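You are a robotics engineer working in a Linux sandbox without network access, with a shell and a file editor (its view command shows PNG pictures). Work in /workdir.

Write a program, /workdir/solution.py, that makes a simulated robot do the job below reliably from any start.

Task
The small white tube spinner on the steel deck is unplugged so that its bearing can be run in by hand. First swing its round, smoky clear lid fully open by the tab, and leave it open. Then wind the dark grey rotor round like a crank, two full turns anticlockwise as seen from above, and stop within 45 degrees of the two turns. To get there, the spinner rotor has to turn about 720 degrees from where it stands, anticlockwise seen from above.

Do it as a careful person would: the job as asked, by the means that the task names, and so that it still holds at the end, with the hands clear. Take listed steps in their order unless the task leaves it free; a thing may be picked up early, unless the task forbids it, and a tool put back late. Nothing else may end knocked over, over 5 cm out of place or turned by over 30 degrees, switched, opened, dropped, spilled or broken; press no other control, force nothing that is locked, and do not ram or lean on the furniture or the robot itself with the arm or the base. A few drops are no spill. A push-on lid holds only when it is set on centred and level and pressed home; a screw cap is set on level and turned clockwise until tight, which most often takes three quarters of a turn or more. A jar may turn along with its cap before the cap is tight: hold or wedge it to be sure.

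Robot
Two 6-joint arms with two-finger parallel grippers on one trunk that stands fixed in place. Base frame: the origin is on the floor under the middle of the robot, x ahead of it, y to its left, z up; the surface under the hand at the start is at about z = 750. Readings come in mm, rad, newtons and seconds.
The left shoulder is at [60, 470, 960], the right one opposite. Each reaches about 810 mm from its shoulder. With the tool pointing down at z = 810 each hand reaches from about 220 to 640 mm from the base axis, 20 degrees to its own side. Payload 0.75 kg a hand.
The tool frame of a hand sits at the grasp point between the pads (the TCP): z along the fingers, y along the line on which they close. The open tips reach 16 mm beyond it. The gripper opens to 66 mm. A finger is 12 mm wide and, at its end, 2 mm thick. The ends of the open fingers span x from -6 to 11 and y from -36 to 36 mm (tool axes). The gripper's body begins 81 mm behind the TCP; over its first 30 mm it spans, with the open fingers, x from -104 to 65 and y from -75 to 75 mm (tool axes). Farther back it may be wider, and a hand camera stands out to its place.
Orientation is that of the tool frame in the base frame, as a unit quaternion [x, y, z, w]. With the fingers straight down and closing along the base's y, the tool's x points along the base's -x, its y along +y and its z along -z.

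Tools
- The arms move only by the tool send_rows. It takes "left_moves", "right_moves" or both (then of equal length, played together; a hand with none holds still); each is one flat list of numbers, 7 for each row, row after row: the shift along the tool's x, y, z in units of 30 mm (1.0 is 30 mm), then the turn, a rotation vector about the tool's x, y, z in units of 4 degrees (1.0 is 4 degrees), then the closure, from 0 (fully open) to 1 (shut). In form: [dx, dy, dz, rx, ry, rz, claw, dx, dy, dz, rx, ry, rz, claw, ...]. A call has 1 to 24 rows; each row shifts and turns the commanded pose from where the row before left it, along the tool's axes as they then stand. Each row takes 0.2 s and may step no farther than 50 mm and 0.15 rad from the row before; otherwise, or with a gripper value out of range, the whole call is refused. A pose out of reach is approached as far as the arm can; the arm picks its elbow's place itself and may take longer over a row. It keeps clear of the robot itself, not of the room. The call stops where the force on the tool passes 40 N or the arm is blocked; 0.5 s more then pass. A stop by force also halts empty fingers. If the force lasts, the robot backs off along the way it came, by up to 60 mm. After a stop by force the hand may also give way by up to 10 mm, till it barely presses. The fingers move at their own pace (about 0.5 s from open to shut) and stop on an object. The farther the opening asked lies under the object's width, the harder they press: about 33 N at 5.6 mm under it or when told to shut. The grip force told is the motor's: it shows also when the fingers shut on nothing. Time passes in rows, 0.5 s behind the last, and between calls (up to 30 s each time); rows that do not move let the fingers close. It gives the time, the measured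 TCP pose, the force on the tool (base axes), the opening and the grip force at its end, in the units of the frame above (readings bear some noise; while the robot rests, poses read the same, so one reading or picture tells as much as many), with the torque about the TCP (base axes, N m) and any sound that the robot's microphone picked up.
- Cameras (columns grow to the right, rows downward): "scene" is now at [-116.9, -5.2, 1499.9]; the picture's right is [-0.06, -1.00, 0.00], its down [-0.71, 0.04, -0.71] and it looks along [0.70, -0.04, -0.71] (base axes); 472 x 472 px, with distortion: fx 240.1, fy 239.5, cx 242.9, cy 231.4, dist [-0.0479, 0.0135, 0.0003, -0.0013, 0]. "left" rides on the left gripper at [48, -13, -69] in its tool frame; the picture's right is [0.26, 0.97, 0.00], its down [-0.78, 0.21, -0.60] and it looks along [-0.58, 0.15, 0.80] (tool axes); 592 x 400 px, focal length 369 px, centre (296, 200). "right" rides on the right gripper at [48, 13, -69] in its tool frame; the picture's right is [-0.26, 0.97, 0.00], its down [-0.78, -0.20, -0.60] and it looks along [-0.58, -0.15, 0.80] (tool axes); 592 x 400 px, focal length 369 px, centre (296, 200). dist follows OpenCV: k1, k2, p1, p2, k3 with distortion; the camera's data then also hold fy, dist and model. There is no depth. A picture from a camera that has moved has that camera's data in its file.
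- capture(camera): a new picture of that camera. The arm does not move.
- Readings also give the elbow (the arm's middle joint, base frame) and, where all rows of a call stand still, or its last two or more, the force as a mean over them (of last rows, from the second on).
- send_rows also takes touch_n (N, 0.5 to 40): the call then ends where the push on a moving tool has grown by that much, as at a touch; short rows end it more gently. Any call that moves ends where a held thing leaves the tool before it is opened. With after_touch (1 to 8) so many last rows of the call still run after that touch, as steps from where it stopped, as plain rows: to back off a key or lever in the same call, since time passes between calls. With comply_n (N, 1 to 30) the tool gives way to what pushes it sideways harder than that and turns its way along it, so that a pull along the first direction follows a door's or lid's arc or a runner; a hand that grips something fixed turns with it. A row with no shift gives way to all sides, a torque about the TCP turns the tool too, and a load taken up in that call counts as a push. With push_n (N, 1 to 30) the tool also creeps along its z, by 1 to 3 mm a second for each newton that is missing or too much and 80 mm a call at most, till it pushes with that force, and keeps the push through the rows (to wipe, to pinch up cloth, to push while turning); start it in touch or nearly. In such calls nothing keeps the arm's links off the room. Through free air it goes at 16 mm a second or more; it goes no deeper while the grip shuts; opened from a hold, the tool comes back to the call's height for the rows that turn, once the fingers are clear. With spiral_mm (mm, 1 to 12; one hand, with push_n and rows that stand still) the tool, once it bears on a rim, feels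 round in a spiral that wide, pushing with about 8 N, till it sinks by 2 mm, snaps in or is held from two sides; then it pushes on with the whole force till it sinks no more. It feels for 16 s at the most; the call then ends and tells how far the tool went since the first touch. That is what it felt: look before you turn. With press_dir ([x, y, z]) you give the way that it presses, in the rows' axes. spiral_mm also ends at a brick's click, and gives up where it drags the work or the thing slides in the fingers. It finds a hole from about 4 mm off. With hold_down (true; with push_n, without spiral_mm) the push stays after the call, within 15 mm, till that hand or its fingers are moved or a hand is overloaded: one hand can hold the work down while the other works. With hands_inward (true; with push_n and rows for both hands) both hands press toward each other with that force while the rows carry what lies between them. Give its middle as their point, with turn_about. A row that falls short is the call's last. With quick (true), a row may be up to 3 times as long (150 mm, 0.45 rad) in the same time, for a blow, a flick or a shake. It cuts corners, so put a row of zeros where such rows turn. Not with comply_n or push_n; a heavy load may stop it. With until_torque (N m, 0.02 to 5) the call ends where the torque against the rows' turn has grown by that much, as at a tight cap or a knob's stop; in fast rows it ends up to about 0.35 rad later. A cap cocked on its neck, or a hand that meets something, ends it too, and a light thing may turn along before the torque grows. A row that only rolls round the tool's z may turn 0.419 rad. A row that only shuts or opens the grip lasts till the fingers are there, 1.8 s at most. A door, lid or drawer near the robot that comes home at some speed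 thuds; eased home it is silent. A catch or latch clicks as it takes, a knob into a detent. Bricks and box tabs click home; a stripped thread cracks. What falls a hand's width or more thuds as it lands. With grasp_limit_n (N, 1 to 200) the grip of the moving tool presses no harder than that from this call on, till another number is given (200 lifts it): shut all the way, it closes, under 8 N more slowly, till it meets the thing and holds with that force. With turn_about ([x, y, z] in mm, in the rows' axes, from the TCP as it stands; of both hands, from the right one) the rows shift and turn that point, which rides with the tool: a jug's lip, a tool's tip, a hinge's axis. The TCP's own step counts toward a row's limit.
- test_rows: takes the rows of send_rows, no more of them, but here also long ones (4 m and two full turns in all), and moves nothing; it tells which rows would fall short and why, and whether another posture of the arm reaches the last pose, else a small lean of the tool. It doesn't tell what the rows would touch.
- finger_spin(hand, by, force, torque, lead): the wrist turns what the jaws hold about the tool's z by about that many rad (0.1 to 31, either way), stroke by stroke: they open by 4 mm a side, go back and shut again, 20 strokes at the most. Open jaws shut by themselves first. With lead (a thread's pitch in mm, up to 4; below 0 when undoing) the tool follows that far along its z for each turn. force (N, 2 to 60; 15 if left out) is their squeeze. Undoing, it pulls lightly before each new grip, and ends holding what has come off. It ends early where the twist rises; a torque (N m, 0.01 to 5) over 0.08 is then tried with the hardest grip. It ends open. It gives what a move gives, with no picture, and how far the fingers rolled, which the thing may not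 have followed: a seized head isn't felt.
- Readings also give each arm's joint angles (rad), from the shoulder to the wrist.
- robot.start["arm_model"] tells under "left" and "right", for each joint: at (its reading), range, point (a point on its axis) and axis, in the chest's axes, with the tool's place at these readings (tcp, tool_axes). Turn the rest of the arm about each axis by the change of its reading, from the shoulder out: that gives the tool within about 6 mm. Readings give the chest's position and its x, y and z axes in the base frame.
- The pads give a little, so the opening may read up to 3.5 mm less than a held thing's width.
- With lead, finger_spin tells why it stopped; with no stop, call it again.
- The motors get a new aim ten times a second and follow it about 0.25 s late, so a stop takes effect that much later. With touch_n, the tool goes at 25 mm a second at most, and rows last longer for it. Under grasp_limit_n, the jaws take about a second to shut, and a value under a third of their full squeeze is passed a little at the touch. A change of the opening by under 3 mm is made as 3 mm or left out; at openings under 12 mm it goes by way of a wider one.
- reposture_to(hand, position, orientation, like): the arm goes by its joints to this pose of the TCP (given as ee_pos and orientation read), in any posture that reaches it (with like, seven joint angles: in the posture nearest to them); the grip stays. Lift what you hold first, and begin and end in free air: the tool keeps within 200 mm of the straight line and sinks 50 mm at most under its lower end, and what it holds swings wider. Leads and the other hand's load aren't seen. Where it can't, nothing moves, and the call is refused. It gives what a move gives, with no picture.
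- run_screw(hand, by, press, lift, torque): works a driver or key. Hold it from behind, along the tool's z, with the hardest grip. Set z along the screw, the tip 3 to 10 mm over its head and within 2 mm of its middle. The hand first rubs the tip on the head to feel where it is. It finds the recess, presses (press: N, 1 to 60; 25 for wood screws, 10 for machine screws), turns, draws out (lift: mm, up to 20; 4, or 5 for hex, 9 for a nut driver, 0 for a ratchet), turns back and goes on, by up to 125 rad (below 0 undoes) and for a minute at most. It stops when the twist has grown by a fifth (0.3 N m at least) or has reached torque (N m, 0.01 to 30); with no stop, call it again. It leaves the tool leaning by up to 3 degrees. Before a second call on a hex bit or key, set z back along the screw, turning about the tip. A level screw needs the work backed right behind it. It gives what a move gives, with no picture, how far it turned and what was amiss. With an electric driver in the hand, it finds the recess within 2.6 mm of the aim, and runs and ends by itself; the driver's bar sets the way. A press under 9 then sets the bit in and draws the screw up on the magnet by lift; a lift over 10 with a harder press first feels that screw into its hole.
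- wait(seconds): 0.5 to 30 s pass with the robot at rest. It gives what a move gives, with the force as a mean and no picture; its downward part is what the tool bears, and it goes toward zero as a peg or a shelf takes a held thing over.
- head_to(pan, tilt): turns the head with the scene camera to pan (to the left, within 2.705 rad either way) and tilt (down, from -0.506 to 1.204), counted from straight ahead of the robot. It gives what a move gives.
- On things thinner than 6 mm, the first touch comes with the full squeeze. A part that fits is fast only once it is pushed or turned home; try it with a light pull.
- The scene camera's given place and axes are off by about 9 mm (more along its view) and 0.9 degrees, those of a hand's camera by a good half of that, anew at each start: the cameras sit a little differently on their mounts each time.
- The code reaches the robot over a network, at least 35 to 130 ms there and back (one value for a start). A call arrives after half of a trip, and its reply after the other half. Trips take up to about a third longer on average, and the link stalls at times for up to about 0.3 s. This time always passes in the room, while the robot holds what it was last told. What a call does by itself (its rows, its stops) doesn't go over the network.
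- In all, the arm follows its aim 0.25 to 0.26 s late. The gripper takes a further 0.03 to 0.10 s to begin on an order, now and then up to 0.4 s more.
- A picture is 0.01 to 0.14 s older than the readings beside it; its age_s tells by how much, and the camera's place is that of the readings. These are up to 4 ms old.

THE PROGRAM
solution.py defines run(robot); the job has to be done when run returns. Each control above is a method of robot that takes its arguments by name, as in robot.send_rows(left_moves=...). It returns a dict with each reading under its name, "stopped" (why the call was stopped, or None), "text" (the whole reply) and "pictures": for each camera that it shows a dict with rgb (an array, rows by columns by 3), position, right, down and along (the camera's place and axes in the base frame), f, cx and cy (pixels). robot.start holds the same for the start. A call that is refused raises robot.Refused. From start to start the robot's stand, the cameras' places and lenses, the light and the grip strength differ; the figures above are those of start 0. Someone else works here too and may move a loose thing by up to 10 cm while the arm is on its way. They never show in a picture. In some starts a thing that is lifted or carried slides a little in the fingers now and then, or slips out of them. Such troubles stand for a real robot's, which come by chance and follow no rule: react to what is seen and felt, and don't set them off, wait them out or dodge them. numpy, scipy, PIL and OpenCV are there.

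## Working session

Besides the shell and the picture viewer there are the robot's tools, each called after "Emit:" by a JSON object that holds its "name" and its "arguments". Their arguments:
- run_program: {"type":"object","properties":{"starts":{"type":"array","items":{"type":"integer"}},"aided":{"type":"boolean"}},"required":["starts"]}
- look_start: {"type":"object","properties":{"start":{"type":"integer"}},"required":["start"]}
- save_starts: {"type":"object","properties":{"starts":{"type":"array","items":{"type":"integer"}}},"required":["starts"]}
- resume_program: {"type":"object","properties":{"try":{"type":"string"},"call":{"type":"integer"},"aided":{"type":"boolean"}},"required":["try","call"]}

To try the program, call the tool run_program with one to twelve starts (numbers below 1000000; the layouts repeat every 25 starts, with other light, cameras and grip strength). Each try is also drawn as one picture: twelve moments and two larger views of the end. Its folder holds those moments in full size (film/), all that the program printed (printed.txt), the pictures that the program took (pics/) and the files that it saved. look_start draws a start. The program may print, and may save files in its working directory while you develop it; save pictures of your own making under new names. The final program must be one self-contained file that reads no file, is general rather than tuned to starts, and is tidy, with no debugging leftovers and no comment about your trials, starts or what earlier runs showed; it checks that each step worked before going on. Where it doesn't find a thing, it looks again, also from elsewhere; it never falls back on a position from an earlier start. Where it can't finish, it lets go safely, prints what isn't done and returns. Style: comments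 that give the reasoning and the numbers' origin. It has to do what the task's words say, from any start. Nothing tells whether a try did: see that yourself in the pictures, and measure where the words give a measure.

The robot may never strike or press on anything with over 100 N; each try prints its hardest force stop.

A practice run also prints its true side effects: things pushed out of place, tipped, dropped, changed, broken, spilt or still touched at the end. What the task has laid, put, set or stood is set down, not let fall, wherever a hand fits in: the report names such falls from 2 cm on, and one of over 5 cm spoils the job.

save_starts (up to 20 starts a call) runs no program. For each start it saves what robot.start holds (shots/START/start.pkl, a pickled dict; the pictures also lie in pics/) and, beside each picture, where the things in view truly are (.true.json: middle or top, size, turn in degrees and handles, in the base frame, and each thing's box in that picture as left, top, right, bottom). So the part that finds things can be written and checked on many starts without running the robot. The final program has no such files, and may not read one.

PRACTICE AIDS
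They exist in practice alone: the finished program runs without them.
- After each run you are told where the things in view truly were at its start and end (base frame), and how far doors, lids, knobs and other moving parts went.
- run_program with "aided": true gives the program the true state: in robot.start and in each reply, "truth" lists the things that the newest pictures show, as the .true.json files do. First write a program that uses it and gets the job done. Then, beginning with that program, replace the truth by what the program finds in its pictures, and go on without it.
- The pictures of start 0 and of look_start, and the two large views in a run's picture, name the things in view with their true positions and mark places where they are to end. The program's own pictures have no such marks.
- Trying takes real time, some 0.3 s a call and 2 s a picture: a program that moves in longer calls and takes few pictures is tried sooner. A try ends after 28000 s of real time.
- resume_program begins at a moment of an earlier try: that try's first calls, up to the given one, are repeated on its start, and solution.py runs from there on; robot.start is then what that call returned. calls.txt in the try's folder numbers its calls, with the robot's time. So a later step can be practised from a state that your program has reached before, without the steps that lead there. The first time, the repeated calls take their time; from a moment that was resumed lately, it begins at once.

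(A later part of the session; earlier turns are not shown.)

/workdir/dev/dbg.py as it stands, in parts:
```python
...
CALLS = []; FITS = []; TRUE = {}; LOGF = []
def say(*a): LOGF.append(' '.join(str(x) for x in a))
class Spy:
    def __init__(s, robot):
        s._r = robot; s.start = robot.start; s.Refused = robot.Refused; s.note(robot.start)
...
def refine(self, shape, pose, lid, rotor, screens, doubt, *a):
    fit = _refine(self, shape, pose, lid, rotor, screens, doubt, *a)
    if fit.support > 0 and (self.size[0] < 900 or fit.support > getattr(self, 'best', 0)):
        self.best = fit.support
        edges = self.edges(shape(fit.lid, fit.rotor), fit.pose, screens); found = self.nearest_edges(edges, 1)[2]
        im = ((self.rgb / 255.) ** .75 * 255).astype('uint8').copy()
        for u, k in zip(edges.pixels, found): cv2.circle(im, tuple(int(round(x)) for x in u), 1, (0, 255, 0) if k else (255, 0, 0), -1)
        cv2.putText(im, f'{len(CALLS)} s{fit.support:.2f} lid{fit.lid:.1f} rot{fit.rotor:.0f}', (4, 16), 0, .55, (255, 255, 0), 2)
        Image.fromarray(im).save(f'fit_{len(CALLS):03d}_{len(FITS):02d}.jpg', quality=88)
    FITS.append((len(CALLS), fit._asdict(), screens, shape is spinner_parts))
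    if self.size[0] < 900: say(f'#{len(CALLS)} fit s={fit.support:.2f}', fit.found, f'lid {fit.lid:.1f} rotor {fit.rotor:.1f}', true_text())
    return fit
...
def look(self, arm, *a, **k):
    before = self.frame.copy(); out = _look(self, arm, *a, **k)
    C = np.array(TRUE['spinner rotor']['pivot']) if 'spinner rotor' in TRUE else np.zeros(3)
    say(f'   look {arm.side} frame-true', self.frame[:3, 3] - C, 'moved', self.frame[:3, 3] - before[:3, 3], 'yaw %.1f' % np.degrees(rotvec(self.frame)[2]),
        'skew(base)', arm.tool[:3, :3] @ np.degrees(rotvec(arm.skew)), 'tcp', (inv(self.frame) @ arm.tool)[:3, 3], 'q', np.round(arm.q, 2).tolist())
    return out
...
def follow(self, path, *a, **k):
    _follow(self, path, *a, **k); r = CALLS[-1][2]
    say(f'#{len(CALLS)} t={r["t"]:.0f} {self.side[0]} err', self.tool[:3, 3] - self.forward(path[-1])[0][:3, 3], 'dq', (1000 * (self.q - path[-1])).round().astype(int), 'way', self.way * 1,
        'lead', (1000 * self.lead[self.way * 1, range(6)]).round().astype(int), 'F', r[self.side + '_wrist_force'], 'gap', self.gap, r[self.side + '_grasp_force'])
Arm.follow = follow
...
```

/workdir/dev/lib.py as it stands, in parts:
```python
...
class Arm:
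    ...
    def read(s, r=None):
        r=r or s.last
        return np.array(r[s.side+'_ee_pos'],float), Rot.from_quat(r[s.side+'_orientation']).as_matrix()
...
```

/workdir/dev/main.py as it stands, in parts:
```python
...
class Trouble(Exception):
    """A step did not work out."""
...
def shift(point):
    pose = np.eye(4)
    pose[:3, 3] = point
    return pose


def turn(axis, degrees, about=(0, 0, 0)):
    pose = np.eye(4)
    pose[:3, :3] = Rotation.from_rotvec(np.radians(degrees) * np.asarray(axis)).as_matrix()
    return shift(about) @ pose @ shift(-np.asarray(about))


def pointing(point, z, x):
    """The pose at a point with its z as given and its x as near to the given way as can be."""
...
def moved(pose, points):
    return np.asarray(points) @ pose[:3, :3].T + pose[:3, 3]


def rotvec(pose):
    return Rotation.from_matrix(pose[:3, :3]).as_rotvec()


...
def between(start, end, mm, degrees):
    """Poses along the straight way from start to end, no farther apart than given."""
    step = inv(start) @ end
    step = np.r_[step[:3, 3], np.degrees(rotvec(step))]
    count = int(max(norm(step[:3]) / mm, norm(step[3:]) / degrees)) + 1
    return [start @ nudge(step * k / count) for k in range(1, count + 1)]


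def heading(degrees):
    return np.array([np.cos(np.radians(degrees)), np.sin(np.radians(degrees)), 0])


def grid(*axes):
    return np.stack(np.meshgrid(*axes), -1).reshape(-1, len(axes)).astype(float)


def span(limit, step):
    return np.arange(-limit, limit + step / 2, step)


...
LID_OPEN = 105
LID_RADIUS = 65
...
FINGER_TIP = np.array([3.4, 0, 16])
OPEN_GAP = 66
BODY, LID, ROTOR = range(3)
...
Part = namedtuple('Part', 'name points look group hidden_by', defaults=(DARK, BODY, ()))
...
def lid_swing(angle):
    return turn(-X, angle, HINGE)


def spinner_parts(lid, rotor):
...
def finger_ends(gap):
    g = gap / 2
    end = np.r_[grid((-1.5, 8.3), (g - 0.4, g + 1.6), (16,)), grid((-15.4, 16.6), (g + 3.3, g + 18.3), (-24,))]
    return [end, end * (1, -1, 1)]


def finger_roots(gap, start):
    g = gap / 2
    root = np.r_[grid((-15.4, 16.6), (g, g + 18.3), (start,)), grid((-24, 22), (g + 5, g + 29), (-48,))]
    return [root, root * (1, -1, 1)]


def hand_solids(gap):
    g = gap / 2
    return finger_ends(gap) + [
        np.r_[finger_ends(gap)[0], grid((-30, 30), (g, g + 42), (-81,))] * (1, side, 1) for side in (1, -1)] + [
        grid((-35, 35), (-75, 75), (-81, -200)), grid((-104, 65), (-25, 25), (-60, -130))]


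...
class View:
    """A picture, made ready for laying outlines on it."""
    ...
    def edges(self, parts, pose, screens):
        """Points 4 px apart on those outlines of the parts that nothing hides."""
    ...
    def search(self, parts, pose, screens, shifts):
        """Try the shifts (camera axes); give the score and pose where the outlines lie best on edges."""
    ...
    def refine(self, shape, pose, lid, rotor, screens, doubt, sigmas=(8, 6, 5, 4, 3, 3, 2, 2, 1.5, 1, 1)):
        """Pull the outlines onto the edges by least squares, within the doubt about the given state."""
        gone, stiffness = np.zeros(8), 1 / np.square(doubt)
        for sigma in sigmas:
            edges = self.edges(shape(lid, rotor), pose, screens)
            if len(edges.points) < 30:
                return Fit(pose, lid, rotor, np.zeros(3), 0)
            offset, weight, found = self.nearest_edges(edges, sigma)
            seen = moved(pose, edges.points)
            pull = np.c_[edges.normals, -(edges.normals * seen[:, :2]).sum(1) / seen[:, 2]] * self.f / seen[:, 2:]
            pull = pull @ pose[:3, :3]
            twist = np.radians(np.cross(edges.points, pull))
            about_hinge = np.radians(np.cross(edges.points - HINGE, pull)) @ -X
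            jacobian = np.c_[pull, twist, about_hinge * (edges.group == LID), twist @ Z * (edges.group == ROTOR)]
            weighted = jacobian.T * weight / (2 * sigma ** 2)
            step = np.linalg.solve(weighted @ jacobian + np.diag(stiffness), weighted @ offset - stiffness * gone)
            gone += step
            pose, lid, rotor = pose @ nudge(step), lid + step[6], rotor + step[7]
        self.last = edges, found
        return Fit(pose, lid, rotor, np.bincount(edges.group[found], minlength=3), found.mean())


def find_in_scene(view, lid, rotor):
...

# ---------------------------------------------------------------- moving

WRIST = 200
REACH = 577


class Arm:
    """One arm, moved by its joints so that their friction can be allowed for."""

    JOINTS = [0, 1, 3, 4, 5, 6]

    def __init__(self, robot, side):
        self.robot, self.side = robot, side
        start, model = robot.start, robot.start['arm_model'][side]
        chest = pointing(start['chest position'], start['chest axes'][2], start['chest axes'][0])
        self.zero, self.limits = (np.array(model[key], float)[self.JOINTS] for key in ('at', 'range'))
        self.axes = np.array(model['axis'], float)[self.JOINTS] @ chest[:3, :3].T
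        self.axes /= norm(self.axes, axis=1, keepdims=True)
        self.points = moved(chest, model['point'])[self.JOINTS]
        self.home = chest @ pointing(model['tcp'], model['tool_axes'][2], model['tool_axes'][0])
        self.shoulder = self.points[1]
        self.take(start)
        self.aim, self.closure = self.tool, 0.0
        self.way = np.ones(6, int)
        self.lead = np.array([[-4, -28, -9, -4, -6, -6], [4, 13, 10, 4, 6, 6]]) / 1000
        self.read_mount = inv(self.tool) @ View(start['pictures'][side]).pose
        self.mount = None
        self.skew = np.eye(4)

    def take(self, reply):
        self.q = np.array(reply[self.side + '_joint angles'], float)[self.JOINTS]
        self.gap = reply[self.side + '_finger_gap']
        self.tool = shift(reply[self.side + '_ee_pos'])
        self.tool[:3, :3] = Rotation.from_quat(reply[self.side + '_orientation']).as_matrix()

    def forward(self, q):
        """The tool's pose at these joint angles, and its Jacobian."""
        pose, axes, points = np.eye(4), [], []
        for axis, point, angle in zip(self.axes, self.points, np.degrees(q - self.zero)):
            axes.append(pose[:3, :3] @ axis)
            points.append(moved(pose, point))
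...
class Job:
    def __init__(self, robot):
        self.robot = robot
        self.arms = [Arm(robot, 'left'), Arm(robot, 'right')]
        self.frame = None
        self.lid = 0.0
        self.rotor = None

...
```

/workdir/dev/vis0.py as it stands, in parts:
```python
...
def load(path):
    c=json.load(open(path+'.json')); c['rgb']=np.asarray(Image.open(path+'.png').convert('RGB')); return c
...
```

```bash
cd /workdir/dev && cp main.py v1/main_006.py && python3 - <<'E'
s=open('main.py').read()
head=s[:s.index('# ---------------------------------------------------------------- moving')]
head=head.replace('''    g = gap / 2
    return finger_ends(gap) + [
        np.r_[finger_ends(gap)[0], grid((-30, 30), (g, g + 42), (-81,))] * (1, side, 1) for side in (1, -1)] + [
        grid((-35, 35), (-75, 75), (-81, -200)), grid((-104, 65), (-25, 25), (-60, -130))]
''','''    g = gap / 2
    finger = np.r_[finger_ends(gap)[0], grid((-30, 30), (g, g + 42), (-81,))]
    return [finger, finger * (1, -1, 1), grid((-35, 35), (-75, 75), (-81, -200)),
            grid((-104, 75), (-32, 32), (-55, -130))]
''').replace("        self.last = edges, found\n","")
tail='''# ---------------------------------------------------------------- moving

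WRIST = 200
REACH = 577


class Arm:
    """One arm, moved by its joints so that their friction can be allowed for."""

    JOINTS = [0, 1, 3, 4, 5, 6]

    def __init__(self, robot, side):
        self.robot, self.side = robot, side
        start, model = robot.start, robot.start['arm_model'][side]
        chest = pointing(start['chest position'], start['chest axes'][2], start['chest axes'][0])
        self.zero, self.limits = (np.array(model[key], float)[self.JOINTS] for key in ('at', 'range'))
        self.axes = np.array(model['axis'], float)[self.JOINTS] @ chest[:3, :3].T
        self.axes /= norm(self.axes, axis=1, keepdims=True)
        self.points = moved(chest, model['point'])[self.JOINTS]
        self.home = chest @ pointing(model['tcp'], model['tool_axes'][2], model['tool_axes'][0])
        self.shoulder = self.points[1]
        self.take(start)
        self.aim, self.closure = self.tool, 0.0
        self.way = np.ones(6, int)
        self.lead = np.array([[-4, -28, -9, -6, -8, -4], [4, 10, 10, 3, 4, 6]]) / 1000
        self.read_mount = inv(self.tool) @ View(start['pictures'][side]).pose
        self.mount = None
        self.frame, self.skew = np.eye(4), np.eye(4)

    def take(self, reply):
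        self.q = np.array(reply[self.side + '_joint angles'], float)[self.JOINTS]
        self.gap = reply[self.side + '_finger_gap']
        self.torque = norm(reply[self.side + '_torque'])
        self.tool = shift(reply[self.side + '_ee_pos'])
        self.tool[:3, :3] = Rotation.from_quat(reply[self.side + '_orientation']).as_matrix()

    def goal(self, pose):
        return self.frame @ pose @ inv(self.skew)

    def place(self):
        return inv(self.frame) @ self.tool @ self.skew

    def forward(self, q):
        """The tool's pose at these joint angles, and its Jacobian."""
        pose, axes, points = np.eye(4), [], []
        for axis, point, angle in zip(self.axes, self.points, np.degrees(q - self.zero)):
            axes.append(pose[:3, :3] @ axis)
            points.append(moved(pose, point))
            pose = pose @ turn(axis, angle, point)
        pose = pose @ self.home
        return pose, np.c_[np.cross(axes, pose[:3, 3] - points), WRIST * np.array(axes)].T

    def solve(self, goal, q):
        """Joint angles for a pose, by damped Newton steps from q; None if the arm can't take it."""
        for _ in range(60):
            pose, jacobian = self.forward(q)
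            error = np.r_[goal[:3, 3] - pose[:3, 3], WRIST * rotvec(goal @ inv(pose))]
            if norm(error) < 0.05:
                break
            step = np.linalg.solve(jacobian.T @ jacobian + 10 * np.eye(6), jacobian.T @ error)
            q = q + step / max(1, np.abs(step).max() / 0.4)
            q[:3] = np.clip(q[:3], *self.limits[:3].T)
        else:
            return None
        if q[4] < 0:
            q = np.r_[q[:3], q[3] + np.pi, -q[4], q[5] + np.pi]
        q = (q + np.pi) % (2 * np.pi) - np.pi
        return q if ((q > self.limits[:, 0] + 0.05) & (q < self.limits[:, 1] - 0.05)).all() else None

    def reaches(self, goal):
        return norm(moved(goal, -WRIST * Z) - self.shoulder) < REACH

    def track(self, goals):
        path, q = [], self.q
        for goal in goals:
            q = self.solve(goal, q)
            if q is None:
                raise Trouble(f'the {self.side} arm does not reach there')
            path.append(q)
        return path

    def send(self, aims, **options):
        rows, last = [], self.aim
        for aim in aims:
            for pose in between(last, aim, 45, 8):
                step, last = inv(last) @ pose, pose
                rows.append(np.r_[step[:3, 3] / 30, np.degrees(rotvec(step)) / 4, self.closure])
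        for first in range(0, len(rows), 24):
            moves = np.ravel(rows[first:first + 24]).tolist()
            reply = self.robot.send_rows(**{self.side + '_moves': moves}, **options)
            self.take(reply)
            if reply['stopped'] or 'out of reach' in reply['text']:
                self.aim = self.tool
                raise Trouble(f'the {self.side} arm stopped: {reply["stopped"] or "out of reach"}')
        self.aim = last

    def follow(self, path, free=True):
        aims, last = [], self.q
        for q in path:
            turning = np.abs(q - last) > 0.002
            self.way = np.where(turning, q > last, self.way)
            last = np.where(turning, q, last)
            aims.append(self.forward(q + self.lead[self.way, range(6)])[0])
        self.send(aims)
        if free:
            self.lead[self.way, range(6)] += np.array([0.5, 0.6, 0.4, 0.25, 0.25, 0.25]) * np.clip(path[-1] - self.q, -0.02, 0.02)

    def settle(self, goal):
        for _ in range(3):
            if norm(goal[:3, 3] - self.tool[:3, 3]) < 2:
                return
            self.follow(self.track([goal]))

    def slide(self, goal, mm=20, free=True):
        self.follow(self.track(between(self.tool, goal, mm, 5)), free)

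    def travel(self, goal):
        end = self.track([goal])[0]
        count = int(np.abs(end - self.q).max() / 0.07) + 1
        self.follow(np.linspace(self.q, end, count + 1)[1:])

    def park(self):
        if self.tool[2, 3] < 980:
            self.slide(shift((1000 - self.tool[2, 3]) * Z) @ self.tool)
        self.closure = 0.0
        self.travel(pointing((280, 260 * np.sign(self.shoulder[1]), 1070), -Z, -X))

    def grip(self, gap, **options):
        self.closure = 1 - gap / OPEN_GAP
        self.send([self.aim], **options)

    def view(self):
        return View(self.robot.capture(camera=self.side)['pictures'][self.side])

    def find_mount(self, view):
        parts = [Part('finger', end) for end in finger_ends(self.gap)]
        pose = inv(self.read_mount)
        screens = [moved(pose, root) for root in finger_roots(self.gap, -22)]
        _, pose = view.search(parts, pose, screens, grid(span(13, 1), span(13, 1), span(24, 2)))
        screens = [moved(pose, root) for root in finger_roots(self.gap, -22)]
        fit = view.refine(lambda *_: parts, pose, 0, 0, screens, (5, 5, 5, 0.35, 0.35, 0.35, 1, 1), (5, 4, 3, 2, 1, 1))
        if fit.support > 0.7:
            self.mount = inv(fit.pose)


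# ---------------------------------------------------------------- the job

LID_ANGLES = list(np.arange(0, LID_OPEN + 1, 7.5))
QUARTER = np.arange(-45, 45, 5)
PINCH_GAP = 30
WINDING = 720
ATTEMPTS = 8
WRIST_BEARING = {'left': 195, 'right': 230}
WATCH_BEARING = {'left': 150, 'right': 265}
UP = np.array([-0.45, 0, 1])


def tab_grip(slant):
    slope = np.radians(19 - slant)
    corner = np.array([2, -(LID_RADIUS + 2 + 2 * np.sin(slope)) / np.cos(slope), 60])
    return pointing(corner, heading(slant), -Y) @ shift((1.5, 0, -16))


def crank_pose(wrist, angle, lift=0):
    tip = 38 * heading(angle) - wrist / 19 + (30 + norm(wrist) / 30) * Z
    along = (tip - wrist) * (1, 1, 0)
    along[2] = -np.sqrt((WRIST + FINGER_TIP[2]) ** 2 - along @ along)
    return pointing(tip + lift * UP, along, wrist) @ shift(-FINGER_TIP)


def watch_camera(bearing):
    away = np.cos(np.radians(37)) * heading(bearing) + np.sin(np.radians(37)) * Z
    return pointing(30 * Z + 320 * away, -away, np.cross(Z, -away))


class Job:
    def __init__(self, robot):
        self.robot = robot
        self.arms = [Arm(robot, 'left'), Arm(robot, 'right')]
        for arm in self.arms:
            arm.find_mount(View(robot.start['pictures'][arm.side]))
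        self.lid = 0.0
        self.rotor = 0.0
        self.rotor_start = None

    def survey(self):
        for arm in self.arms:
            arm.park()
            if arm.mount is None:
                arm.find_mount(arm.view())
            if arm.mount is None:
                arm.mount = arm.read_mount
        for pan, tilt in ((0, 0.87), (0.25, 0.75), (-0.25, 0.95)):
            self.robot.head_to(pan=pan, tilt=tilt)
            view = View(self.robot.capture(camera='scene')['pictures']['scene'])
            for lid in (self.lid, 0, 35, 70, LID_OPEN):
                fit = find_in_scene(view, lid, self.rotor)
                if fit.support > 0.55:
                    seen = view.pose @ fit.pose
                    for arm in self.arms:
                        arm.frame = shift(seen[:3, 3]) @ turn(Z, np.degrees(rotvec(seen)[2]))
                    self.lid = lid
                    return
        raise Trouble('the spinner is not to be seen')

    def look(self, arm, reach, lids=None, other=None):
        view = arm.view()
        tool = view.pose @ inv(arm.read_mount)
        pose = inv(tool @ arm.skew @ arm.mount) @ arm.frame
        screens = [moved(inv(arm.mount), s) for s in finger_ends(arm.gap) + finger_roots(arm.gap, -24)]
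        if other:
            screens += [moved(pose @ other.place(), solid) for solid in hand_solids(other.gap)]
        shifts = grid(span(reach, 2), span(reach, 2), span(reach // 8 * 8, 8))
        rotor = self.rotor
        tries = [(*view.search(spinner_parts(lid, rotor), pose, screens, shifts), lid) for lid in lids or [self.lid]]
        _, pose, lid = max(tries, key=lambda t: t[0])
        if lid > 60:
            near = grid(span(4, 2), span(4, 2), (0,))
            tries = [(*view.search(spinner_parts(lid, rotor + a), pose, screens, near), rotor + a) for a in QUARTER]
            _, pose, rotor = max(tries, key=lambda t: t[0])
        fit = view.refine(spinner_parts, pose, lid, rotor, screens, (20, 20, 20, 4, 4, 4, 5 if lids and lid else 0.5, 10))
        if fit.support < 0.5:
            raise Trouble(f'the {arm.side} camera does not find the spinner')
        seen = tool @ arm.mount @ fit.pose
        true_tool = turn(Z, np.degrees(rotvec(seen)[2])) @ inv(seen) @ tool
        arm.skew[:3, :3] = tool[:3, :3].T @ true_tool[:3, :3]
        arm.frame = tool @ arm.skew @ inv(inv(seen) @ tool)
        if lids:
            self.lid = max(fit.lid, 0)
        return fit

    def plan_swing(self):
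        best = None, None, self.lid + 10
        stop = LID_OPEN - 5 if self.lid < 85 else LID_OPEN + 1.5
        for arm in self.arms:
            for slant in (5, 0, -5, -10, -15):
                grip, q, end = tab_grip(slant), arm.q, -1
                for angle in np.r_[np.arange(self.lid, stop, 10), stop]:
                    goal = arm.goal(lid_swing(angle) @ grip)
                    last, q = q, arm.solve(goal, q)
                    if q is None or not arm.reaches(goal) or (end >= 0 and np.abs(q - last).max() > 1):
                        break
                    end = angle
                if end == stop:
                    return arm, grip, end
                if end > best[2]:
                    best = arm, grip, end
        if best[0] is None:
            raise Trouble('the tab is out of reach')
        return best

    def open_lid(self):
        beside = None
        for _ in range(7):
            arm, grip, end = self.plan_swing()
            if arm is beside:
                self.swing(arm, grip, end)
            else:
                if beside:
                    beside.park()
                beside = arm
                arm.travel(arm.goal(pointing((-140, -50, 145), (0.86, -0.15, -0.5), -Y)))
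                self.look(arm, 56, LID_ANGLES)
            if self.lid > LID_OPEN - 2.5:
                return

    def swing(self, arm, grip, end):
        if arm.place()[0, 3] < -125:
            arm.slide(arm.goal(shift(20 * Z) @ lid_swing(self.lid) @ grip @ shift(-100 * Z)))
            self.look(arm, 32, [self.lid])
        try:
            arm.slide(arm.goal(lid_swing(self.lid) @ grip @ shift(-45 * Z)))
            self.look(arm, 16)
            arm.grip(PINCH_GAP)
            goal = arm.goal(lid_swing(self.lid) @ grip)
            arm.slide(goal, 8)
            arm.settle(goal)
            arm.grip(0, grasp_limit_n=8)
            angles = np.linspace(self.lid, end, int(abs(end - self.lid) / 2.5) + 2)[1:]
            for first in range(0, len(angles), 6):
                if not 3 < arm.gap < 12:
                    raise Trouble('the tab is not between the fingers')
                part = angles[first:first + 6]
                arm.follow(arm.track([arm.goal(lid_swing(angle) @ grip) for angle in part]), free=False)
                self.lid = min(part[-1], LID_OPEN)
        finally:
            arm.grip(PINCH_GAP)
            arm.slide(arm.tool @ shift((-113 - arm.place()[0, 3]) * Z), 12)
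            arm.grip(OPEN_GAP)
        self.look(arm, 32, [self.lid - 15, self.lid - 7, self.lid])

    def plan_crank(self, arms):
        for distance in range(35, 131, 5):
            for arm in arms:
                wrist = distance * heading(WRIST_BEARING[arm.side])
                if all(arm.reaches(arm.goal(crank_pose(wrist, angle))) for angle in range(0, 360, 45)):
                    return arm, wrist
        raise Trouble('the rotor is out of reach')

    def watch(self, eye, reach, lids=None, other=None):
        fit = self.look(eye, reach, lids, other)
        if fit.found[ROTOR] < 25:
            raise Trouble('the rotor is not to be seen')
        self.rotor = fit.rotor
        if self.rotor_start is None:
            self.rotor_start = fit.rotor
        return WINDING - (self.rotor - self.rotor_start)

    def wind_rotor(self):
        arm, wrist = self.plan_crank(self.arms)
        eye = self.arms[arm is self.arms[0]]
        eye.travel(eye.goal(watch_camera(WATCH_BEARING[eye.side]) @ inv(eye.mount)))
        to_go = self.watch(eye, 56, [self.lid])
        if self.lid < LID_OPEN - 4:
            raise Trouble('the lid is not fully open')
        if abs(to_go) > 15:
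            arm.travel(arm.goal(crank_pose(wrist, WRIST_BEARING[arm.side], 150)))
            self.look(arm, 56)
            _, wrist = self.plan_crank([arm])
            self.crank(arm, eye, wrist, to_go)
            arm.park()
            to_go = self.watch(eye, 16, [self.lid])
        if abs(to_go) > 15 or self.lid < LID_OPEN - 4:
            raise Trouble(f'the rotor is {to_go:.0f} degrees short and the lid is at {self.lid:.0f} degrees')

    def crank(self, arm, eye, wrist, to_go):
        def circle(start, end, lift=0):
            angles = np.linspace(start, end, int(abs(end - start) / 5.5) + 2)[1:]
            return arm.track([arm.goal(crank_pose(wrist, angle, lift)) for angle in angles])

        near = WRIST_BEARING[arm.side]
        angle = near + (self.rotor - near) % 90 - 45
        try:
            arm.slide(arm.goal(crank_pose(wrist, angle, 60)))
            centres = []
            for start in angle + np.arange(0, 360, 90):
                arm.follow(circle(start, start + 45, 60))
                arm.follow(circle(start + 45, start + 90, 60))
                self.look(arm, 16)
                centres.append(arm.frame[:3, 3])
            arm.frame[:3, 3] = np.mean(centres, 0)
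            arm.grip(0)
            arm.slide(arm.goal(crank_pose(wrist, angle, 20)), 8)
            arm.slide(arm.goal(crank_pose(wrist, angle)), 4, free=False)
            stand, slack = eye.frame[:3, 3], self.rotor - angle
            while abs(to_go) > 4:
                step = np.clip(to_go, -30, 30) / 2
                for _ in range(2):
                    arm.follow(circle(angle, angle + step), free=False)
                    angle += step
                    self.rotor += step / 2
                    if arm.torque > 1:
                        raise Trouble('the fingers are wedged in the rotor')
                to_go = self.watch(eye, 8, other=arm)
                if abs(self.rotor - angle - slack) > 45:
                    raise Trouble('the fingers have slipped over a tube holder')
                if norm((eye.frame[:3, 3] - stand)[:2]) > 6:
                    raise Trouble('the spinner has shifted')
        finally:
            arm.slide(shift((180 - arm.place()[2, 3] + 16) * UP) @ arm.tool, 10)


def run(robot):
    job = Job(robot)
    for _ in range(ATTEMPTS):
        try:
            job.survey()
            if job.lid < LID_OPEN - 4:
                job.open_lid()
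            else:
                job.wind_rotor()
                print(f'Done: lid at {job.lid:.0f} degrees, rotor wound by {job.rotor - job.rotor_start:.0f} degrees.')
                break
        except (Trouble, robot.Refused) as trouble:
            print(f'Backing off: {trouble}.')
    else:
        print('Not done.')
    for arm in job.arms:
        arm.park()
'''
open('main.py','w').write(head+tail)
d=open('dbg.py').read()
d=d.replace("before = self.frame.copy()","before = arm.frame.copy()").replace("self.frame","arm.frame")
d=d.replace("'gap', self.gap,","'T %.2f' % self.torque, 'gap', self.gap,")
d=d.replace("def say(*a): LOGF.append(' '.join(str(x) for x in a))","def say(*a): LOGF.append(' '.join(str(x) for x in a))\n_print = print\ndef print(*a): _print(*a); say('PRINT', *a)")
d=d.replace("fit.found, f'lid","fit.found, np.bincount(edges.group, minlength=3) if fit.support > 0 else '', f'lid")
d=d.replace("    if self.size[0] < 900: say(","    if True: say(")
open('dbg.py','w').write(d)
E
cat > t_plan.py <<'E'
import pickle
from main import *
np.set_printoptions(precision=2,suppress=True,linewidth=200)
class R: start=pickle.load(open('/workdir/shots/1/start.pkl','rb'))
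job=Job(R)
def show(arm,goal,name):
    q0=arm.q; q=arm.track([goal])[0]; P=np.array([arm.forward(k)[0][:3,3] for k in np.linspace(q0,q,9)])-arm.frame[:3,3]
    print(' ',name,arm.side,q,'stretch %.0f'%norm(moved(goal, -WRIST * Z) - arm.shoulder),'path',P[[0,2,4,6,8]].round().tolist()); arm.q=q
def park():
    for arm in job.arms: arm.q=arm.track([pointing((280,260*np.sign(arm.shoulder[1]),1070),-Z,-X)])[0]
for C in [(500,0),(450,50),(450,100),(520,-30),(550,-60),(450,200),(380,-50),(600,0)]:
  try:
    for arm in job.arms: arm.frame=shift((*C,812))
    job.lid=0; print(C)
    while job.lid<100:
        park()
        arm,grip,end=job.plan_swing(); print(' swing',arm.side,grip[:3,2:].T.ravel(),end)
        show(arm,arm.goal(pointing((-140, -50, 145), (0.86, -0.15, -0.5), -Y)),'look')
        show(arm,arm.goal(lid_swing(job.lid)@grip),'grip'); show(arm,arm.goal(lid_swing(end)@grip),'end');show(arm,arm.goal(lid_swing(end)@grip@shift(-100*Z)),'back')
        job.lid=end
    park()
    arm,w=job.plan_crank(job.arms); print('  crank',arm.side,w)
    show(arm,arm.goal(crank_pose(w,WRIST_BEARING[arm.side],150)),'hover')
    for a in (0,180): show(arm,arm.goal(crank_pose(w,WRIST_BEARING[arm.side]+a,60)),'crank60')
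    for a in (0,90,180,270): show(arm,arm.goal(crank_pose(w,WRIST_BEARING[arm.side]+a)),'crank')
    eye=job.arms[arm is job.arms[0]]; show(eye,eye.goal(watch_camera(WATCH_BEARING[eye.side]) @ inv(eye.mount)),'eye')
  except Trouble as e: print(e)
E
python3 t_plan.py
```

```text
(500, 0)
 swing left [  0.97  -0.26   0.   -13.84 -79.47  60.  ] 100
  look left [ 1.31  0.64  1.3  -1.17  1.03 -2.91] stretch 516 path [[-220.0, 260.0, 258.0], [-162.0, 212.0, 231.0], [-122.0, 141.0, 206.0], [-112.0, 51.0, 180.0], [-140.0, -50.0, 145.0]]
  grip left [ 1.13  1.13  1.01 -2.    1.   -2.45] stretch 557 path [[-140.0, -50.0, 145.0], [-100.0, -59.0, 129.0], [-65.0, -67.0, 110.0], [-36.0, -74.0, 87.0], [-14.0, -79.0, 60.0]]
  end left [ 0.96  0.7   1.86 -2.19  1.5  -0.3 ] stretch 409 path [[-14.0, -79.0, 60.0], [-1.0, -23.0, 76.0], [3.0, 34.0, 95.0], [-1.0, 92.0, 117.0], [-14.0, 149.0, 140.0]]
  back left [ 1.18  0.71  2.02 -1.98  1.67 -0.21] stretch 371 path [[-14.0, 149.0, 140.0], [-38.0, 145.0, 131.0], [-62.0, 143.0, 124.0], [-87.0, 143.0, 119.0], [-110.0, 144.0, 114.0]]
  crank right [-51.42 -61.28   0.  ]
  hover right [ 0.9   0.63  0.8  -0.01  1.49  0.03] stretch 578 path [[-220.0, -260.0, 258.0], [-177.0, -201.0, 260.0], [-140.0, -140.0, 250.0], [-110.0, -81.0, 230.0], [-89.0, -26.0, 199.0]]
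  crank60 right [ 0.85  0.76  0.88  0.01  1.29 -0.03] stretch 571 path [[-89.0, -26.0, 199.0], [-78.0, -25.0, 177.0], [-68.0, -24.0, 154.0], [-58.0, -25.0, 132.0], [-49.0, -26.0, 109.0]]
  crank60 right [ 0.85  0.78  0.96  0.02  0.81 -0.04] stretch 563 path [[-49.0, -26.0, 109.0], [-37.0, -12.0, 106.0], [-25.0, 2.0, 105.0], [-14.0, 15.0, 106.0], [-4.0, 28.0, 108.0]]
  crank right [ 0.81  0.89  0.83  0.01  1.2  -0.07] stretch 575 path [[-4.0, 28.0, 108.0], [-7.0, 15.0, 91.0], [-11.0, 2.0, 75.0], [-16.0, -12.0, 61.0], [-22.0, -26.0, 49.0]]
  crank right [ 0.81  0.91  0.86 -0.18  0.97 -0.03] stretch 573 path [[-22.0, -26.0, 49.0], [-9.0, -25.0, 48.0], [4.0, -25.0, 47.0], [16.0, -23.0, 47.0], [27.0, -22.0, 48.0]]
  crank right [ 0.81  0.92  0.88  0.05  0.74 -0.09] stretch 570 path [[27.0, -22.0, 48.0], [26.0, -8.0, 47.0], [24.0, 4.0, 46.0], [23.0, 16.0, 47.0], [23.0, 28.0, 48.0]]
  crank right [ 0.81  0.91  0.86  0.24  1.   -0.12] stretch 573 path [[23.0, 28.0, 48.0], [12.0, 26.0, 47.0], [-0.0, 25.0, 46.0], [-13.0, 24.0, 47.0], [-26.0, 23.0, 48.0]]
  eye left [ 0.98  0.25  1.57 -0.14  1.08  0.25] stretch 469 path [[-220.0, 260.0, 258.0], [-196.0, 220.0, 237.0], [-177.0, 179.0, 214.0], [-164.0, 135.0, 188.0], [-157.0, 91.0, 160.0]]
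(450, 50)
 swing left [  1.     0.09   0.   -13.81 -72.44  60.  ] 100
  look left [ 1.39  0.46  1.63 -1.23  1.04 -2.73] stretch 458 path [[-170.0, 210.0, 258.0], [-129.0, 176.0, 223.0], [-102.0, 120.0, 198.0], [-102.0, 41.0, 174.0], [-140.0, -50.0, 145.0]]
  grip left [ 1.24  1.1   1.09 -1.72  1.37 -2.52] stretch 547 path [[-140.0, -50.0, 145.0], [-103.0, -64.0, 128.0], [-69.0, -72.0, 107.0], [-39.0, -75.0, 85.0], [-14.0, -72.0, 60.0]]
  end left [ 0.99  0.38  2.21 -2.05  1.2  -0.31] stretch 322 path [[-14.0, -72.0, 60.0], [3.0, -30.0, 89.0], [9.0, 22.0, 111.0], [4.0, 82.0, 126.0], [-14.0, 148.0, 133.0]]
  back left [ 1.29  0.27  2.38 -1.79  1.36 -0.31] stretch 279 path [[-14.0, 148.0, 133.0], [-40.0, 144.0, 135.0], [-65.0, 143.0, 137.0], [-90.0, 145.0, 139.0], [-113.0, 149.0, 141.0]]
  crank left [-33.81  -9.06   0.  ]
  hover left [0.97 0.61 0.84 0.01 1.7  1.23] stretch 575 path [[-170.0, 210.0, 258.0], [-141.0, 155.0, 259.0], [-118.0, 99.0, 249.0], [-104.0, 43.0, 228.0], [-99.0, -8.0, 197.0]]
  crank60 left [0.91 0.72 0.93 0.01 1.49 1.17] stretch 565 path [[-99.0, -8.0, 197.0], [-88.0, -10.0, 175.0], [-78.0, -11.0, 153.0], [-68.0, -10.0, 130.0], [-59.0, -8.0, 107.0]]
  crank60 left [ 0.91  0.73  0.96 -0.34  1.32  1.24] stretch 562 path [[-59.0, -8.0, 107.0], [-41.0, -3.0, 105.0], [-24.0, 2.0, 104.0], [-7.0, 6.0, 105.0], [9.0, 10.0, 107.0]]
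  crank left [0.87 0.85 0.91 0.01 1.39 1.13] stretch 568 path [[9.0, 10.0, 107.0], [-0.0, 6.0, 90.0], [-11.0, 1.0, 74.0], [-21.0, -3.0, 60.0], [-32.0, -8.0, 47.0]]
  crank left [ 0.87  0.85  0.92 -0.09  1.14  1.18] stretch 567 path [[-32.0, -8.0, 47.0], [-21.0, -15.0, 46.0], [-10.0, -21.0, 46.0], [1.0, -27.0, 46.0], [11.0, -33.0, 47.0]]
  crank left [ 0.87  0.86  0.93 -0.34  1.22  1.23] stretch 566 path [[11.0, -33.0, 47.0], [17.0, -22.0, 46.0], [24.0, -12.0, 46.0], [30.0, -1.0, 46.0], [36.0, 10.0, 47.0]]
  crank left [ 0.87  0.85  0.92 -0.23  1.46  1.15] stretch 567 path [[36.0, 10.0, 47.0], [26.0, 16.0, 46.0], [15.0, 23.0, 46.0], [4.0, 29.0, 46.0], [-7.0, 35.0, 47.0]]
  eye right [ 0.64  0.36  1.37  0.22  1.23 -1.16] stretch 504 path [[-170.0, -310.0, 258.0], [-133.0, -275.0, 242.0], [-95.0, -244.0, 222.0], [-56.0, -216.0, 198.0], [-16.0, -193.0, 169.0]]
(450, 100)
 swing left [  1.     0.09   0.   -13.81 -72.44  60.  ] 100
  look left [ 1.37  0.32  1.85 -1.29  1.   -2.64] stretch 410 path [[-170.0, 160.0, 258.0], [-133.0, 139.0, 219.0], [-107.0, 97.0, 193.0], [-105.0, 31.0, 172.0], [-140.0, -50.0, 145.0]]
  grip left [ 1.2   0.96  1.39 -1.77  1.37 -2.34] stretch 501 path [[-140.0, -50.0, 145.0], [-103.0, -61.0, 128.0], [-69.0, -69.0, 108.0], [-39.0, -73.0, 86.0], [-14.0, -72.0, 60.0]]
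  end left [ 0.89  0.3   2.37 -2.18  1.2  -0.21] stretch 282 path [[-14.0, -72.0, 60.0], [4.0, -25.0, 89.0], [10.0, 29.0, 112.0], [5.0, 87.0, 126.0], [-14.0, 148.0, 133.0]]
  back left [ 1.23  0.18  2.55 -1.87  1.35 -0.22] stretch 232 path [[-14.0, 148.0, 133.0], [-40.0, 143.0, 135.0], [-65.0, 142.0, 137.0], [-90.0, 144.0, 139.0], [-113.0, 149.0, 141.0]]
  crank left [-33.81  -9.06   0.  ]
  hover left [0.91 0.42 1.15 0.01 1.57 1.17] stretch 539 path [[-170.0, 160.0, 258.0], [-146.0, 119.0, 253.0], [-126.0, 76.0, 241.0], [-110.0, 33.0, 222.0], [-99.0, -8.0, 197.0]]
  crank60 left [0.85 0.56 1.22 0.01 1.36 1.11] stretch 528 path [[-99.0, -8.0, 197.0], [-88.0, -10.0, 175.0], [-78.0, -11.0, 153.0], [-68.0, -10.0, 130.0], [-59.0, -8.0, 107.0]]
  crank60 left [ 0.85  0.57  1.24 -0.34  1.18  1.22] stretch 525 path [[-59.0, -8.0, 107.0], [-41.0, -3.0, 105.0], [-24.0, 2.0, 104.0], [-7.0, 6.0, 105.0], [9.0, 10.0, 107.0]]
  crank left [0.81 0.69 1.2  0.01 1.25 1.07] stretch 531 path [[9.0, 10.0, 107.0], [-1.0, 6.0, 90.0], [-11.0, 2.0, 74.0], [-21.0, -3.0, 60.0], [-32.0, -8.0, 47.0]]
  crank left [ 0.81  0.7   1.21 -0.08  1.    1.12] stretch 530 path [[-32.0, -8.0, 47.0], [-20.0, -14.0, 46.0], [-10.0, -21.0, 46.0], [1.0, -27.0, 46.0], [11.0, -33.0, 47.0]]
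  crank left [ 0.81  0.71  1.21 -0.35  1.07  1.22] stretch 529 path [[11.0, -33.0, 47.0], [17.0, -22.0, 46.0], [23.0, -11.0, 46.0], [30.0, -1.0, 46.0], [36.0, 10.0, 47.0]]
  crank left [ 0.81  0.7   1.21 -0.24  1.32  1.13] stretch 530 path [[36.0, 10.0, 47.0], [26.0, 16.0, 46.0], [15.0, 23.0, 46.0], [5.0, 29.0, 46.0], [-7.0, 35.0, 47.0]]
  eye right [ 0.72  0.47  1.19  0.2   1.28 -1.07] stretch 533 path [[-170.0, -360.0, 258.0], [-131.0, -314.0, 246.0], [-91.0, -270.0, 227.0], [-53.0, -230.0, 201.0], [-16.0, -193.0, 169.0]]
(520, -30)
 swing right [  1.     0.09   0.   -13.81 -72.44  60.  ] 70
  look right [ 1.23  0.45  1.63 -1.17  1.19  0.3 ] stretch 456 path [[-240.0, -230.0, 258.0], [-196.0, -211.0, 223.0], [-160.0, -176.0, 195.0], [-138.0, -122.0, 172.0], [-140.0, -50.0, 145.0]]
  grip right [ 0.96  0.82  1.72 -2.18  1.2   1.09] stretch 437 path [[-140.0, -50.0, 145.0], [-95.0, -62.0, 132.0], [-59.0, -69.0, 115.0], [-32.0, -72.0, 92.0], [-14.0, -72.0, 60.0]]
  end right [ 1.12  0.96  0.94 -1.66  1.09 -0.89] stretch 564 path [[-14.0, -72.0, 60.0], [-4.0, -36.0, 82.0], [-1.0, -0.0, 106.0], [-4.0, 36.0, 130.0], [-14.0, 73.0, 155.0]]
  back right [ 1.29  0.8   1.24 -1.64  1.25 -0.76] stretch 526 path [[-14.0, 73.0, 155.0], [-39.0, 75.0, 157.0], [-64.0, 75.0, 158.0], [-89.0, 73.0, 161.0], [-113.0, 70.0, 163.0]]
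 swing left [  1.     0.09   0.   -13.81 -72.44  60.  ] 100
the left arm does not reach there
(550, -60)
 swing right [  1.     0.09   0.   -13.81 -72.44  60.  ] 70
  look right [ 1.14  0.4   1.71 -1.22  1.11  0.31] stretch 440 path [[-270.0, -200.0, 258.0], [-220.0, -190.0, 221.0], [-177.0, -163.0, 195.0], [-148.0, -116.0, 172.0], [-140.0, -50.0, 145.0]]
  grip right [ 0.86  0.81  1.75 -2.28  1.17  1.14] stretch 432 path [[-140.0, -50.0, 145.0], [-95.0, -63.0, 133.0], [-59.0, -70.0, 116.0], [-32.0, -73.0, 93.0], [-14.0, -72.0, 60.0]]
  end right [ 1.04  0.91  1.05 -1.72  1.03 -0.82] stretch 552 path [[-14.0, -72.0, 60.0], [-4.0, -38.0, 83.0], [-1.0, -3.0, 106.0], [-4.0, 34.0, 130.0], [-14.0, 73.0, 155.0]]
  back right [ 1.21  0.74  1.36 -1.7   1.19 -0.69] stretch 507 path [[-14.0, 73.0, 155.0], [-39.0, 75.0, 157.0], [-64.0, 75.0, 159.0], [-89.0, 73.0, 161.0], [-113.0, 70.0, 163.0]]
 swing left [  1.     0.09   0.   -13.81 -72.44  60.  ] 100
the left arm does not reach there
(450, 200)
 swing left [  1.     0.09   0.   -13.81 -72.44  60.  ] 100
  look left [ 1.3   0.06  2.24 -1.41  0.92 -2.5 ] stretch 316 path [[-170.0, 60.0, 258.0], [-139.0, 65.0, 214.0], [-115.0, 49.0, 189.0], [-111.0, 7.0, 171.0], [-140.0, -50.0, 145.0]]
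  grip left [ 1.11  0.78  1.85 -1.9   1.39 -2.06] stretch 411 path [[-140.0, -50.0, 145.0], [-103.0, -58.0, 130.0], [-68.0, -65.0, 112.0], [-38.0, -70.0, 89.0], [-14.0, -72.0, 60.0]]
  end left [ 0.59  0.18  2.62 -2.52  1.2  -0.02] stretch 214 path [[-14.0, -72.0, 60.0], [10.0, -19.0, 90.0], [18.0, 38.0, 113.0], [10.0, 95.0, 127.0], [-14.0, 148.0, 133.0]]
  back left [ 0.99  0.01  2.87 -2.13  1.34 -0.05] stretch 141 path [[-14.0, 148.0, 133.0], [-40.0, 142.0, 135.0], [-66.0, 140.0, 138.0], [-91.0, 143.0, 140.0], [-113.0, 149.0, 141.0]]
  crank left [-33.81  -9.06   0.  ]
  hover left [0.76 0.16 1.54 0.01 1.45 1.02] stretch 474 path [[-170.0, 60.0, 258.0], [-152.0, 42.0, 246.0], [-133.0, 25.0, 232.0], [-116.0, 8.0, 216.0], [-99.0, -8.0, 197.0]]
  crank60 left [0.7  0.33 1.6  0.01 1.21 0.96] stretch 462 path [[-99.0, -8.0, 197.0], [-88.0, -10.0, 175.0], [-77.0, -11.0, 153.0], [-67.0, -10.0, 130.0], [-59.0, -8.0, 107.0]]
  crank60 left [ 0.7   0.34  1.62 -0.34  0.99  1.12] stretch 458 path [[-59.0, -8.0, 107.0], [-41.0, -2.0, 105.0], [-24.0, 3.0, 104.0], [-7.0, 7.0, 105.0], [9.0, 10.0, 107.0]]
  crank left [0.66 0.47 1.59 0.01 1.09 0.92] stretch 465 path [[9.0, 10.0, 107.0], [-1.0, 6.0, 90.0], [-11.0, 2.0, 75.0], [-21.0, -3.0, 60.0], [-32.0, -8.0, 47.0]]
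  crank left [ 0.66  0.48  1.59 -0.04  0.82  0.96] stretch 464 path [[-32.0, -8.0, 47.0], [-21.0, -15.0, 46.0], [-10.0, -21.0, 46.0], [1.0, -27.0, 46.0], [11.0, -33.0, 47.0]]
  crank left [ 0.66  0.49  1.6  -0.37  0.86  1.14] stretch 463 path [[11.0, -33.0, 47.0], [17.0, -22.0, 46.0], [23.0, -11.0, 45.0], [29.0, -1.0, 46.0], [36.0, 10.0, 47.0]]
  crank left [ 0.66  0.48  1.59 -0.27  1.12  1.03] stretch 464 path [[36.0, 10.0, 47.0], [26.0, 17.0, 46.0], [16.0, 23.0, 46.0], [5.0, 29.0, 46.0], [-7.0, 35.0, 47.0]]
  eye right [ 0.85  0.86  0.51  0.16  1.54 -0.88] stretch 598 path [[-170.0, -460.0, 258.0], [-117.0, -386.0, 262.0], [-72.0, -314.0, 246.0], [-38.0, -248.0, 215.0], [-16.0, -193.0, 169.0]]
(380, -50)
 swing left [  0.97  -0.26   0.   -13.84 -79.47  60.  ] 100
  look left [ 1.55  0.77  1.07 -1.1   1.28 -2.91] stretch 549 path [[-100.0, 310.0, 258.0], [-59.0, 242.0, 235.0], [-46.0, 152.0, 209.0], [-71.0, 49.0, 180.0], [-140.0, -50.0, 145.0]]
  grip left [ 1.37  1.17  0.92 -1.82  1.17 -2.57] stretch 566 path [[-140.0, -50.0, 145.0], [-101.0, -60.0, 127.0], [-67.0, -68.0, 108.0], [-38.0, -74.0, 86.0], [-14.0, -79.0, 60.0]]
  end left [ 1.28  0.69  1.89 -1.91  1.66 -0.37] stretch 401 path [[-14.0, -79.0, 60.0], [-5.0, -27.0, 74.0], [-2.0, 29.0, 92.0], [-5.0, 88.0, 114.0], [-14.0, 149.0, 140.0]]
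  back left [ 1.53  0.74  1.92 -1.69  1.8  -0.31] stretch 394 path [[-14.0, 149.0, 140.0], [-38.0, 145.0, 132.0], [-62.0, 143.0, 126.0], [-86.0, 143.0, 120.0], [-110.0, 144.0, 114.0]]
  crank right [-22.5  -26.81   0.  ]
  hover right [1.04 0.35 1.26 0.   1.54 0.17] stretch 522 path [[-100.0, -210.0, 258.0], [-88.0, -165.0, 251.0], [-82.0, -119.0, 238.0], [-82.0, -72.0, 220.0], [-89.0, -25.0, 197.0]]
  crank60 right [0.97 0.48 1.36 0.   1.31 0.09] stretch 506 path [[-89.0, -25.0, 197.0], [-78.0, -23.0, 175.0], [-67.0, -23.0, 152.0], [-57.0, -23.0, 130.0], [-48.0, -25.0, 107.0]]
  crank60 right [ 0.97  0.49  1.38 -0.04  0.92  0.11] stretch 502 path [[-48.0, -25.0, 107.0], [-36.0, -11.0, 105.0], [-25.0, 2.0, 104.0], [-14.0, 16.0, 105.0], [-3.0, 29.0, 107.0]]
  crank right [0.92 0.6  1.36 0.   1.19 0.05] stretch 506 path [[-3.0, 29.0, 107.0], [-6.0, 16.0, 90.0], [-11.0, 2.0, 74.0], [-15.0, -11.0, 60.0], [-21.0, -25.0, 47.0]]
  crank right [ 0.92  0.61  1.37 -0.22  1.01  0.14] stretch 505 path [[-21.0, -25.0, 47.0], [-8.0, -25.0, 46.0], [4.0, -24.0, 46.0], [17.0, -22.0, 46.0], [28.0, -21.0, 47.0]]
  crank right [ 0.92  0.62  1.37 -0.02  0.8   0.06] stretch 504 path [[28.0, -21.0, 47.0], [27.0, -8.0, 46.0], [25.0, 5.0, 46.0], [24.0, 17.0, 46.0], [24.0, 29.0, 47.0]]
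  crank right [ 0.92  0.61  1.37  0.2   0.99 -0.03] stretch 505 path [[24.0, 29.0, 47.0], [12.0, 27.0, 46.0], [0.0, 26.0, 46.0], [-12.0, 25.0, 46.0], [-25.0, 24.0, 47.0]]
  eye left [ 1.29  0.23  1.59 -0.21  1.13  0.58] stretch 464 path [[-100.0, 310.0, 258.0], [-96.0, 258.0, 237.0], [-103.0, 202.0, 213.0], [-124.0, 146.0, 188.0], [-157.0, 91.0, 160.0]]
(600, 0)
 swing right [  1.     0.09   0.   -13.81 -72.44  60.  ] 40
  look right [ 1.1   0.63  1.31 -1.15  1.14  0.11] stretch 514 path [[-320.0, -260.0, 258.0], [-253.0, -231.0, 230.0], [-197.0, -187.0, 204.0], [-157.0, -126.0, 178.0], [-140.0, -50.0, 145.0]]
  grip right [ 0.86  0.98  1.34 -2.18  1.02  0.93] stretch 509 path [[-140.0, -50.0, 145.0], [-96.0, -62.0, 132.0], [-60.0, -69.0, 116.0], [-33.0, -72.0, 92.0], [-14.0, -72.0, 60.0]]
  end right [ 0.95  0.98  0.99 -1.82  0.92 -0.23] stretch 559 path [[-14.0, -72.0, 60.0], [-11.0, -56.0, 79.0], [-10.0, -39.0, 98.0], [-11.0, -22.0, 117.0], [-14.0, -4.0, 137.0]]
  back right [ 1.1   0.77  1.39 -1.84  1.1  -0.05] stretch 501 path [[-14.0, -4.0, 137.0], [-38.0, -2.0, 138.0], [-63.0, -3.0, 139.0], [-88.0, -5.0, 141.0], [-113.0, -10.0, 143.0]]
 swing left [  1.     0.     0.   -14.   -73.05  60.  ] 100
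the left arm does not reach there
```

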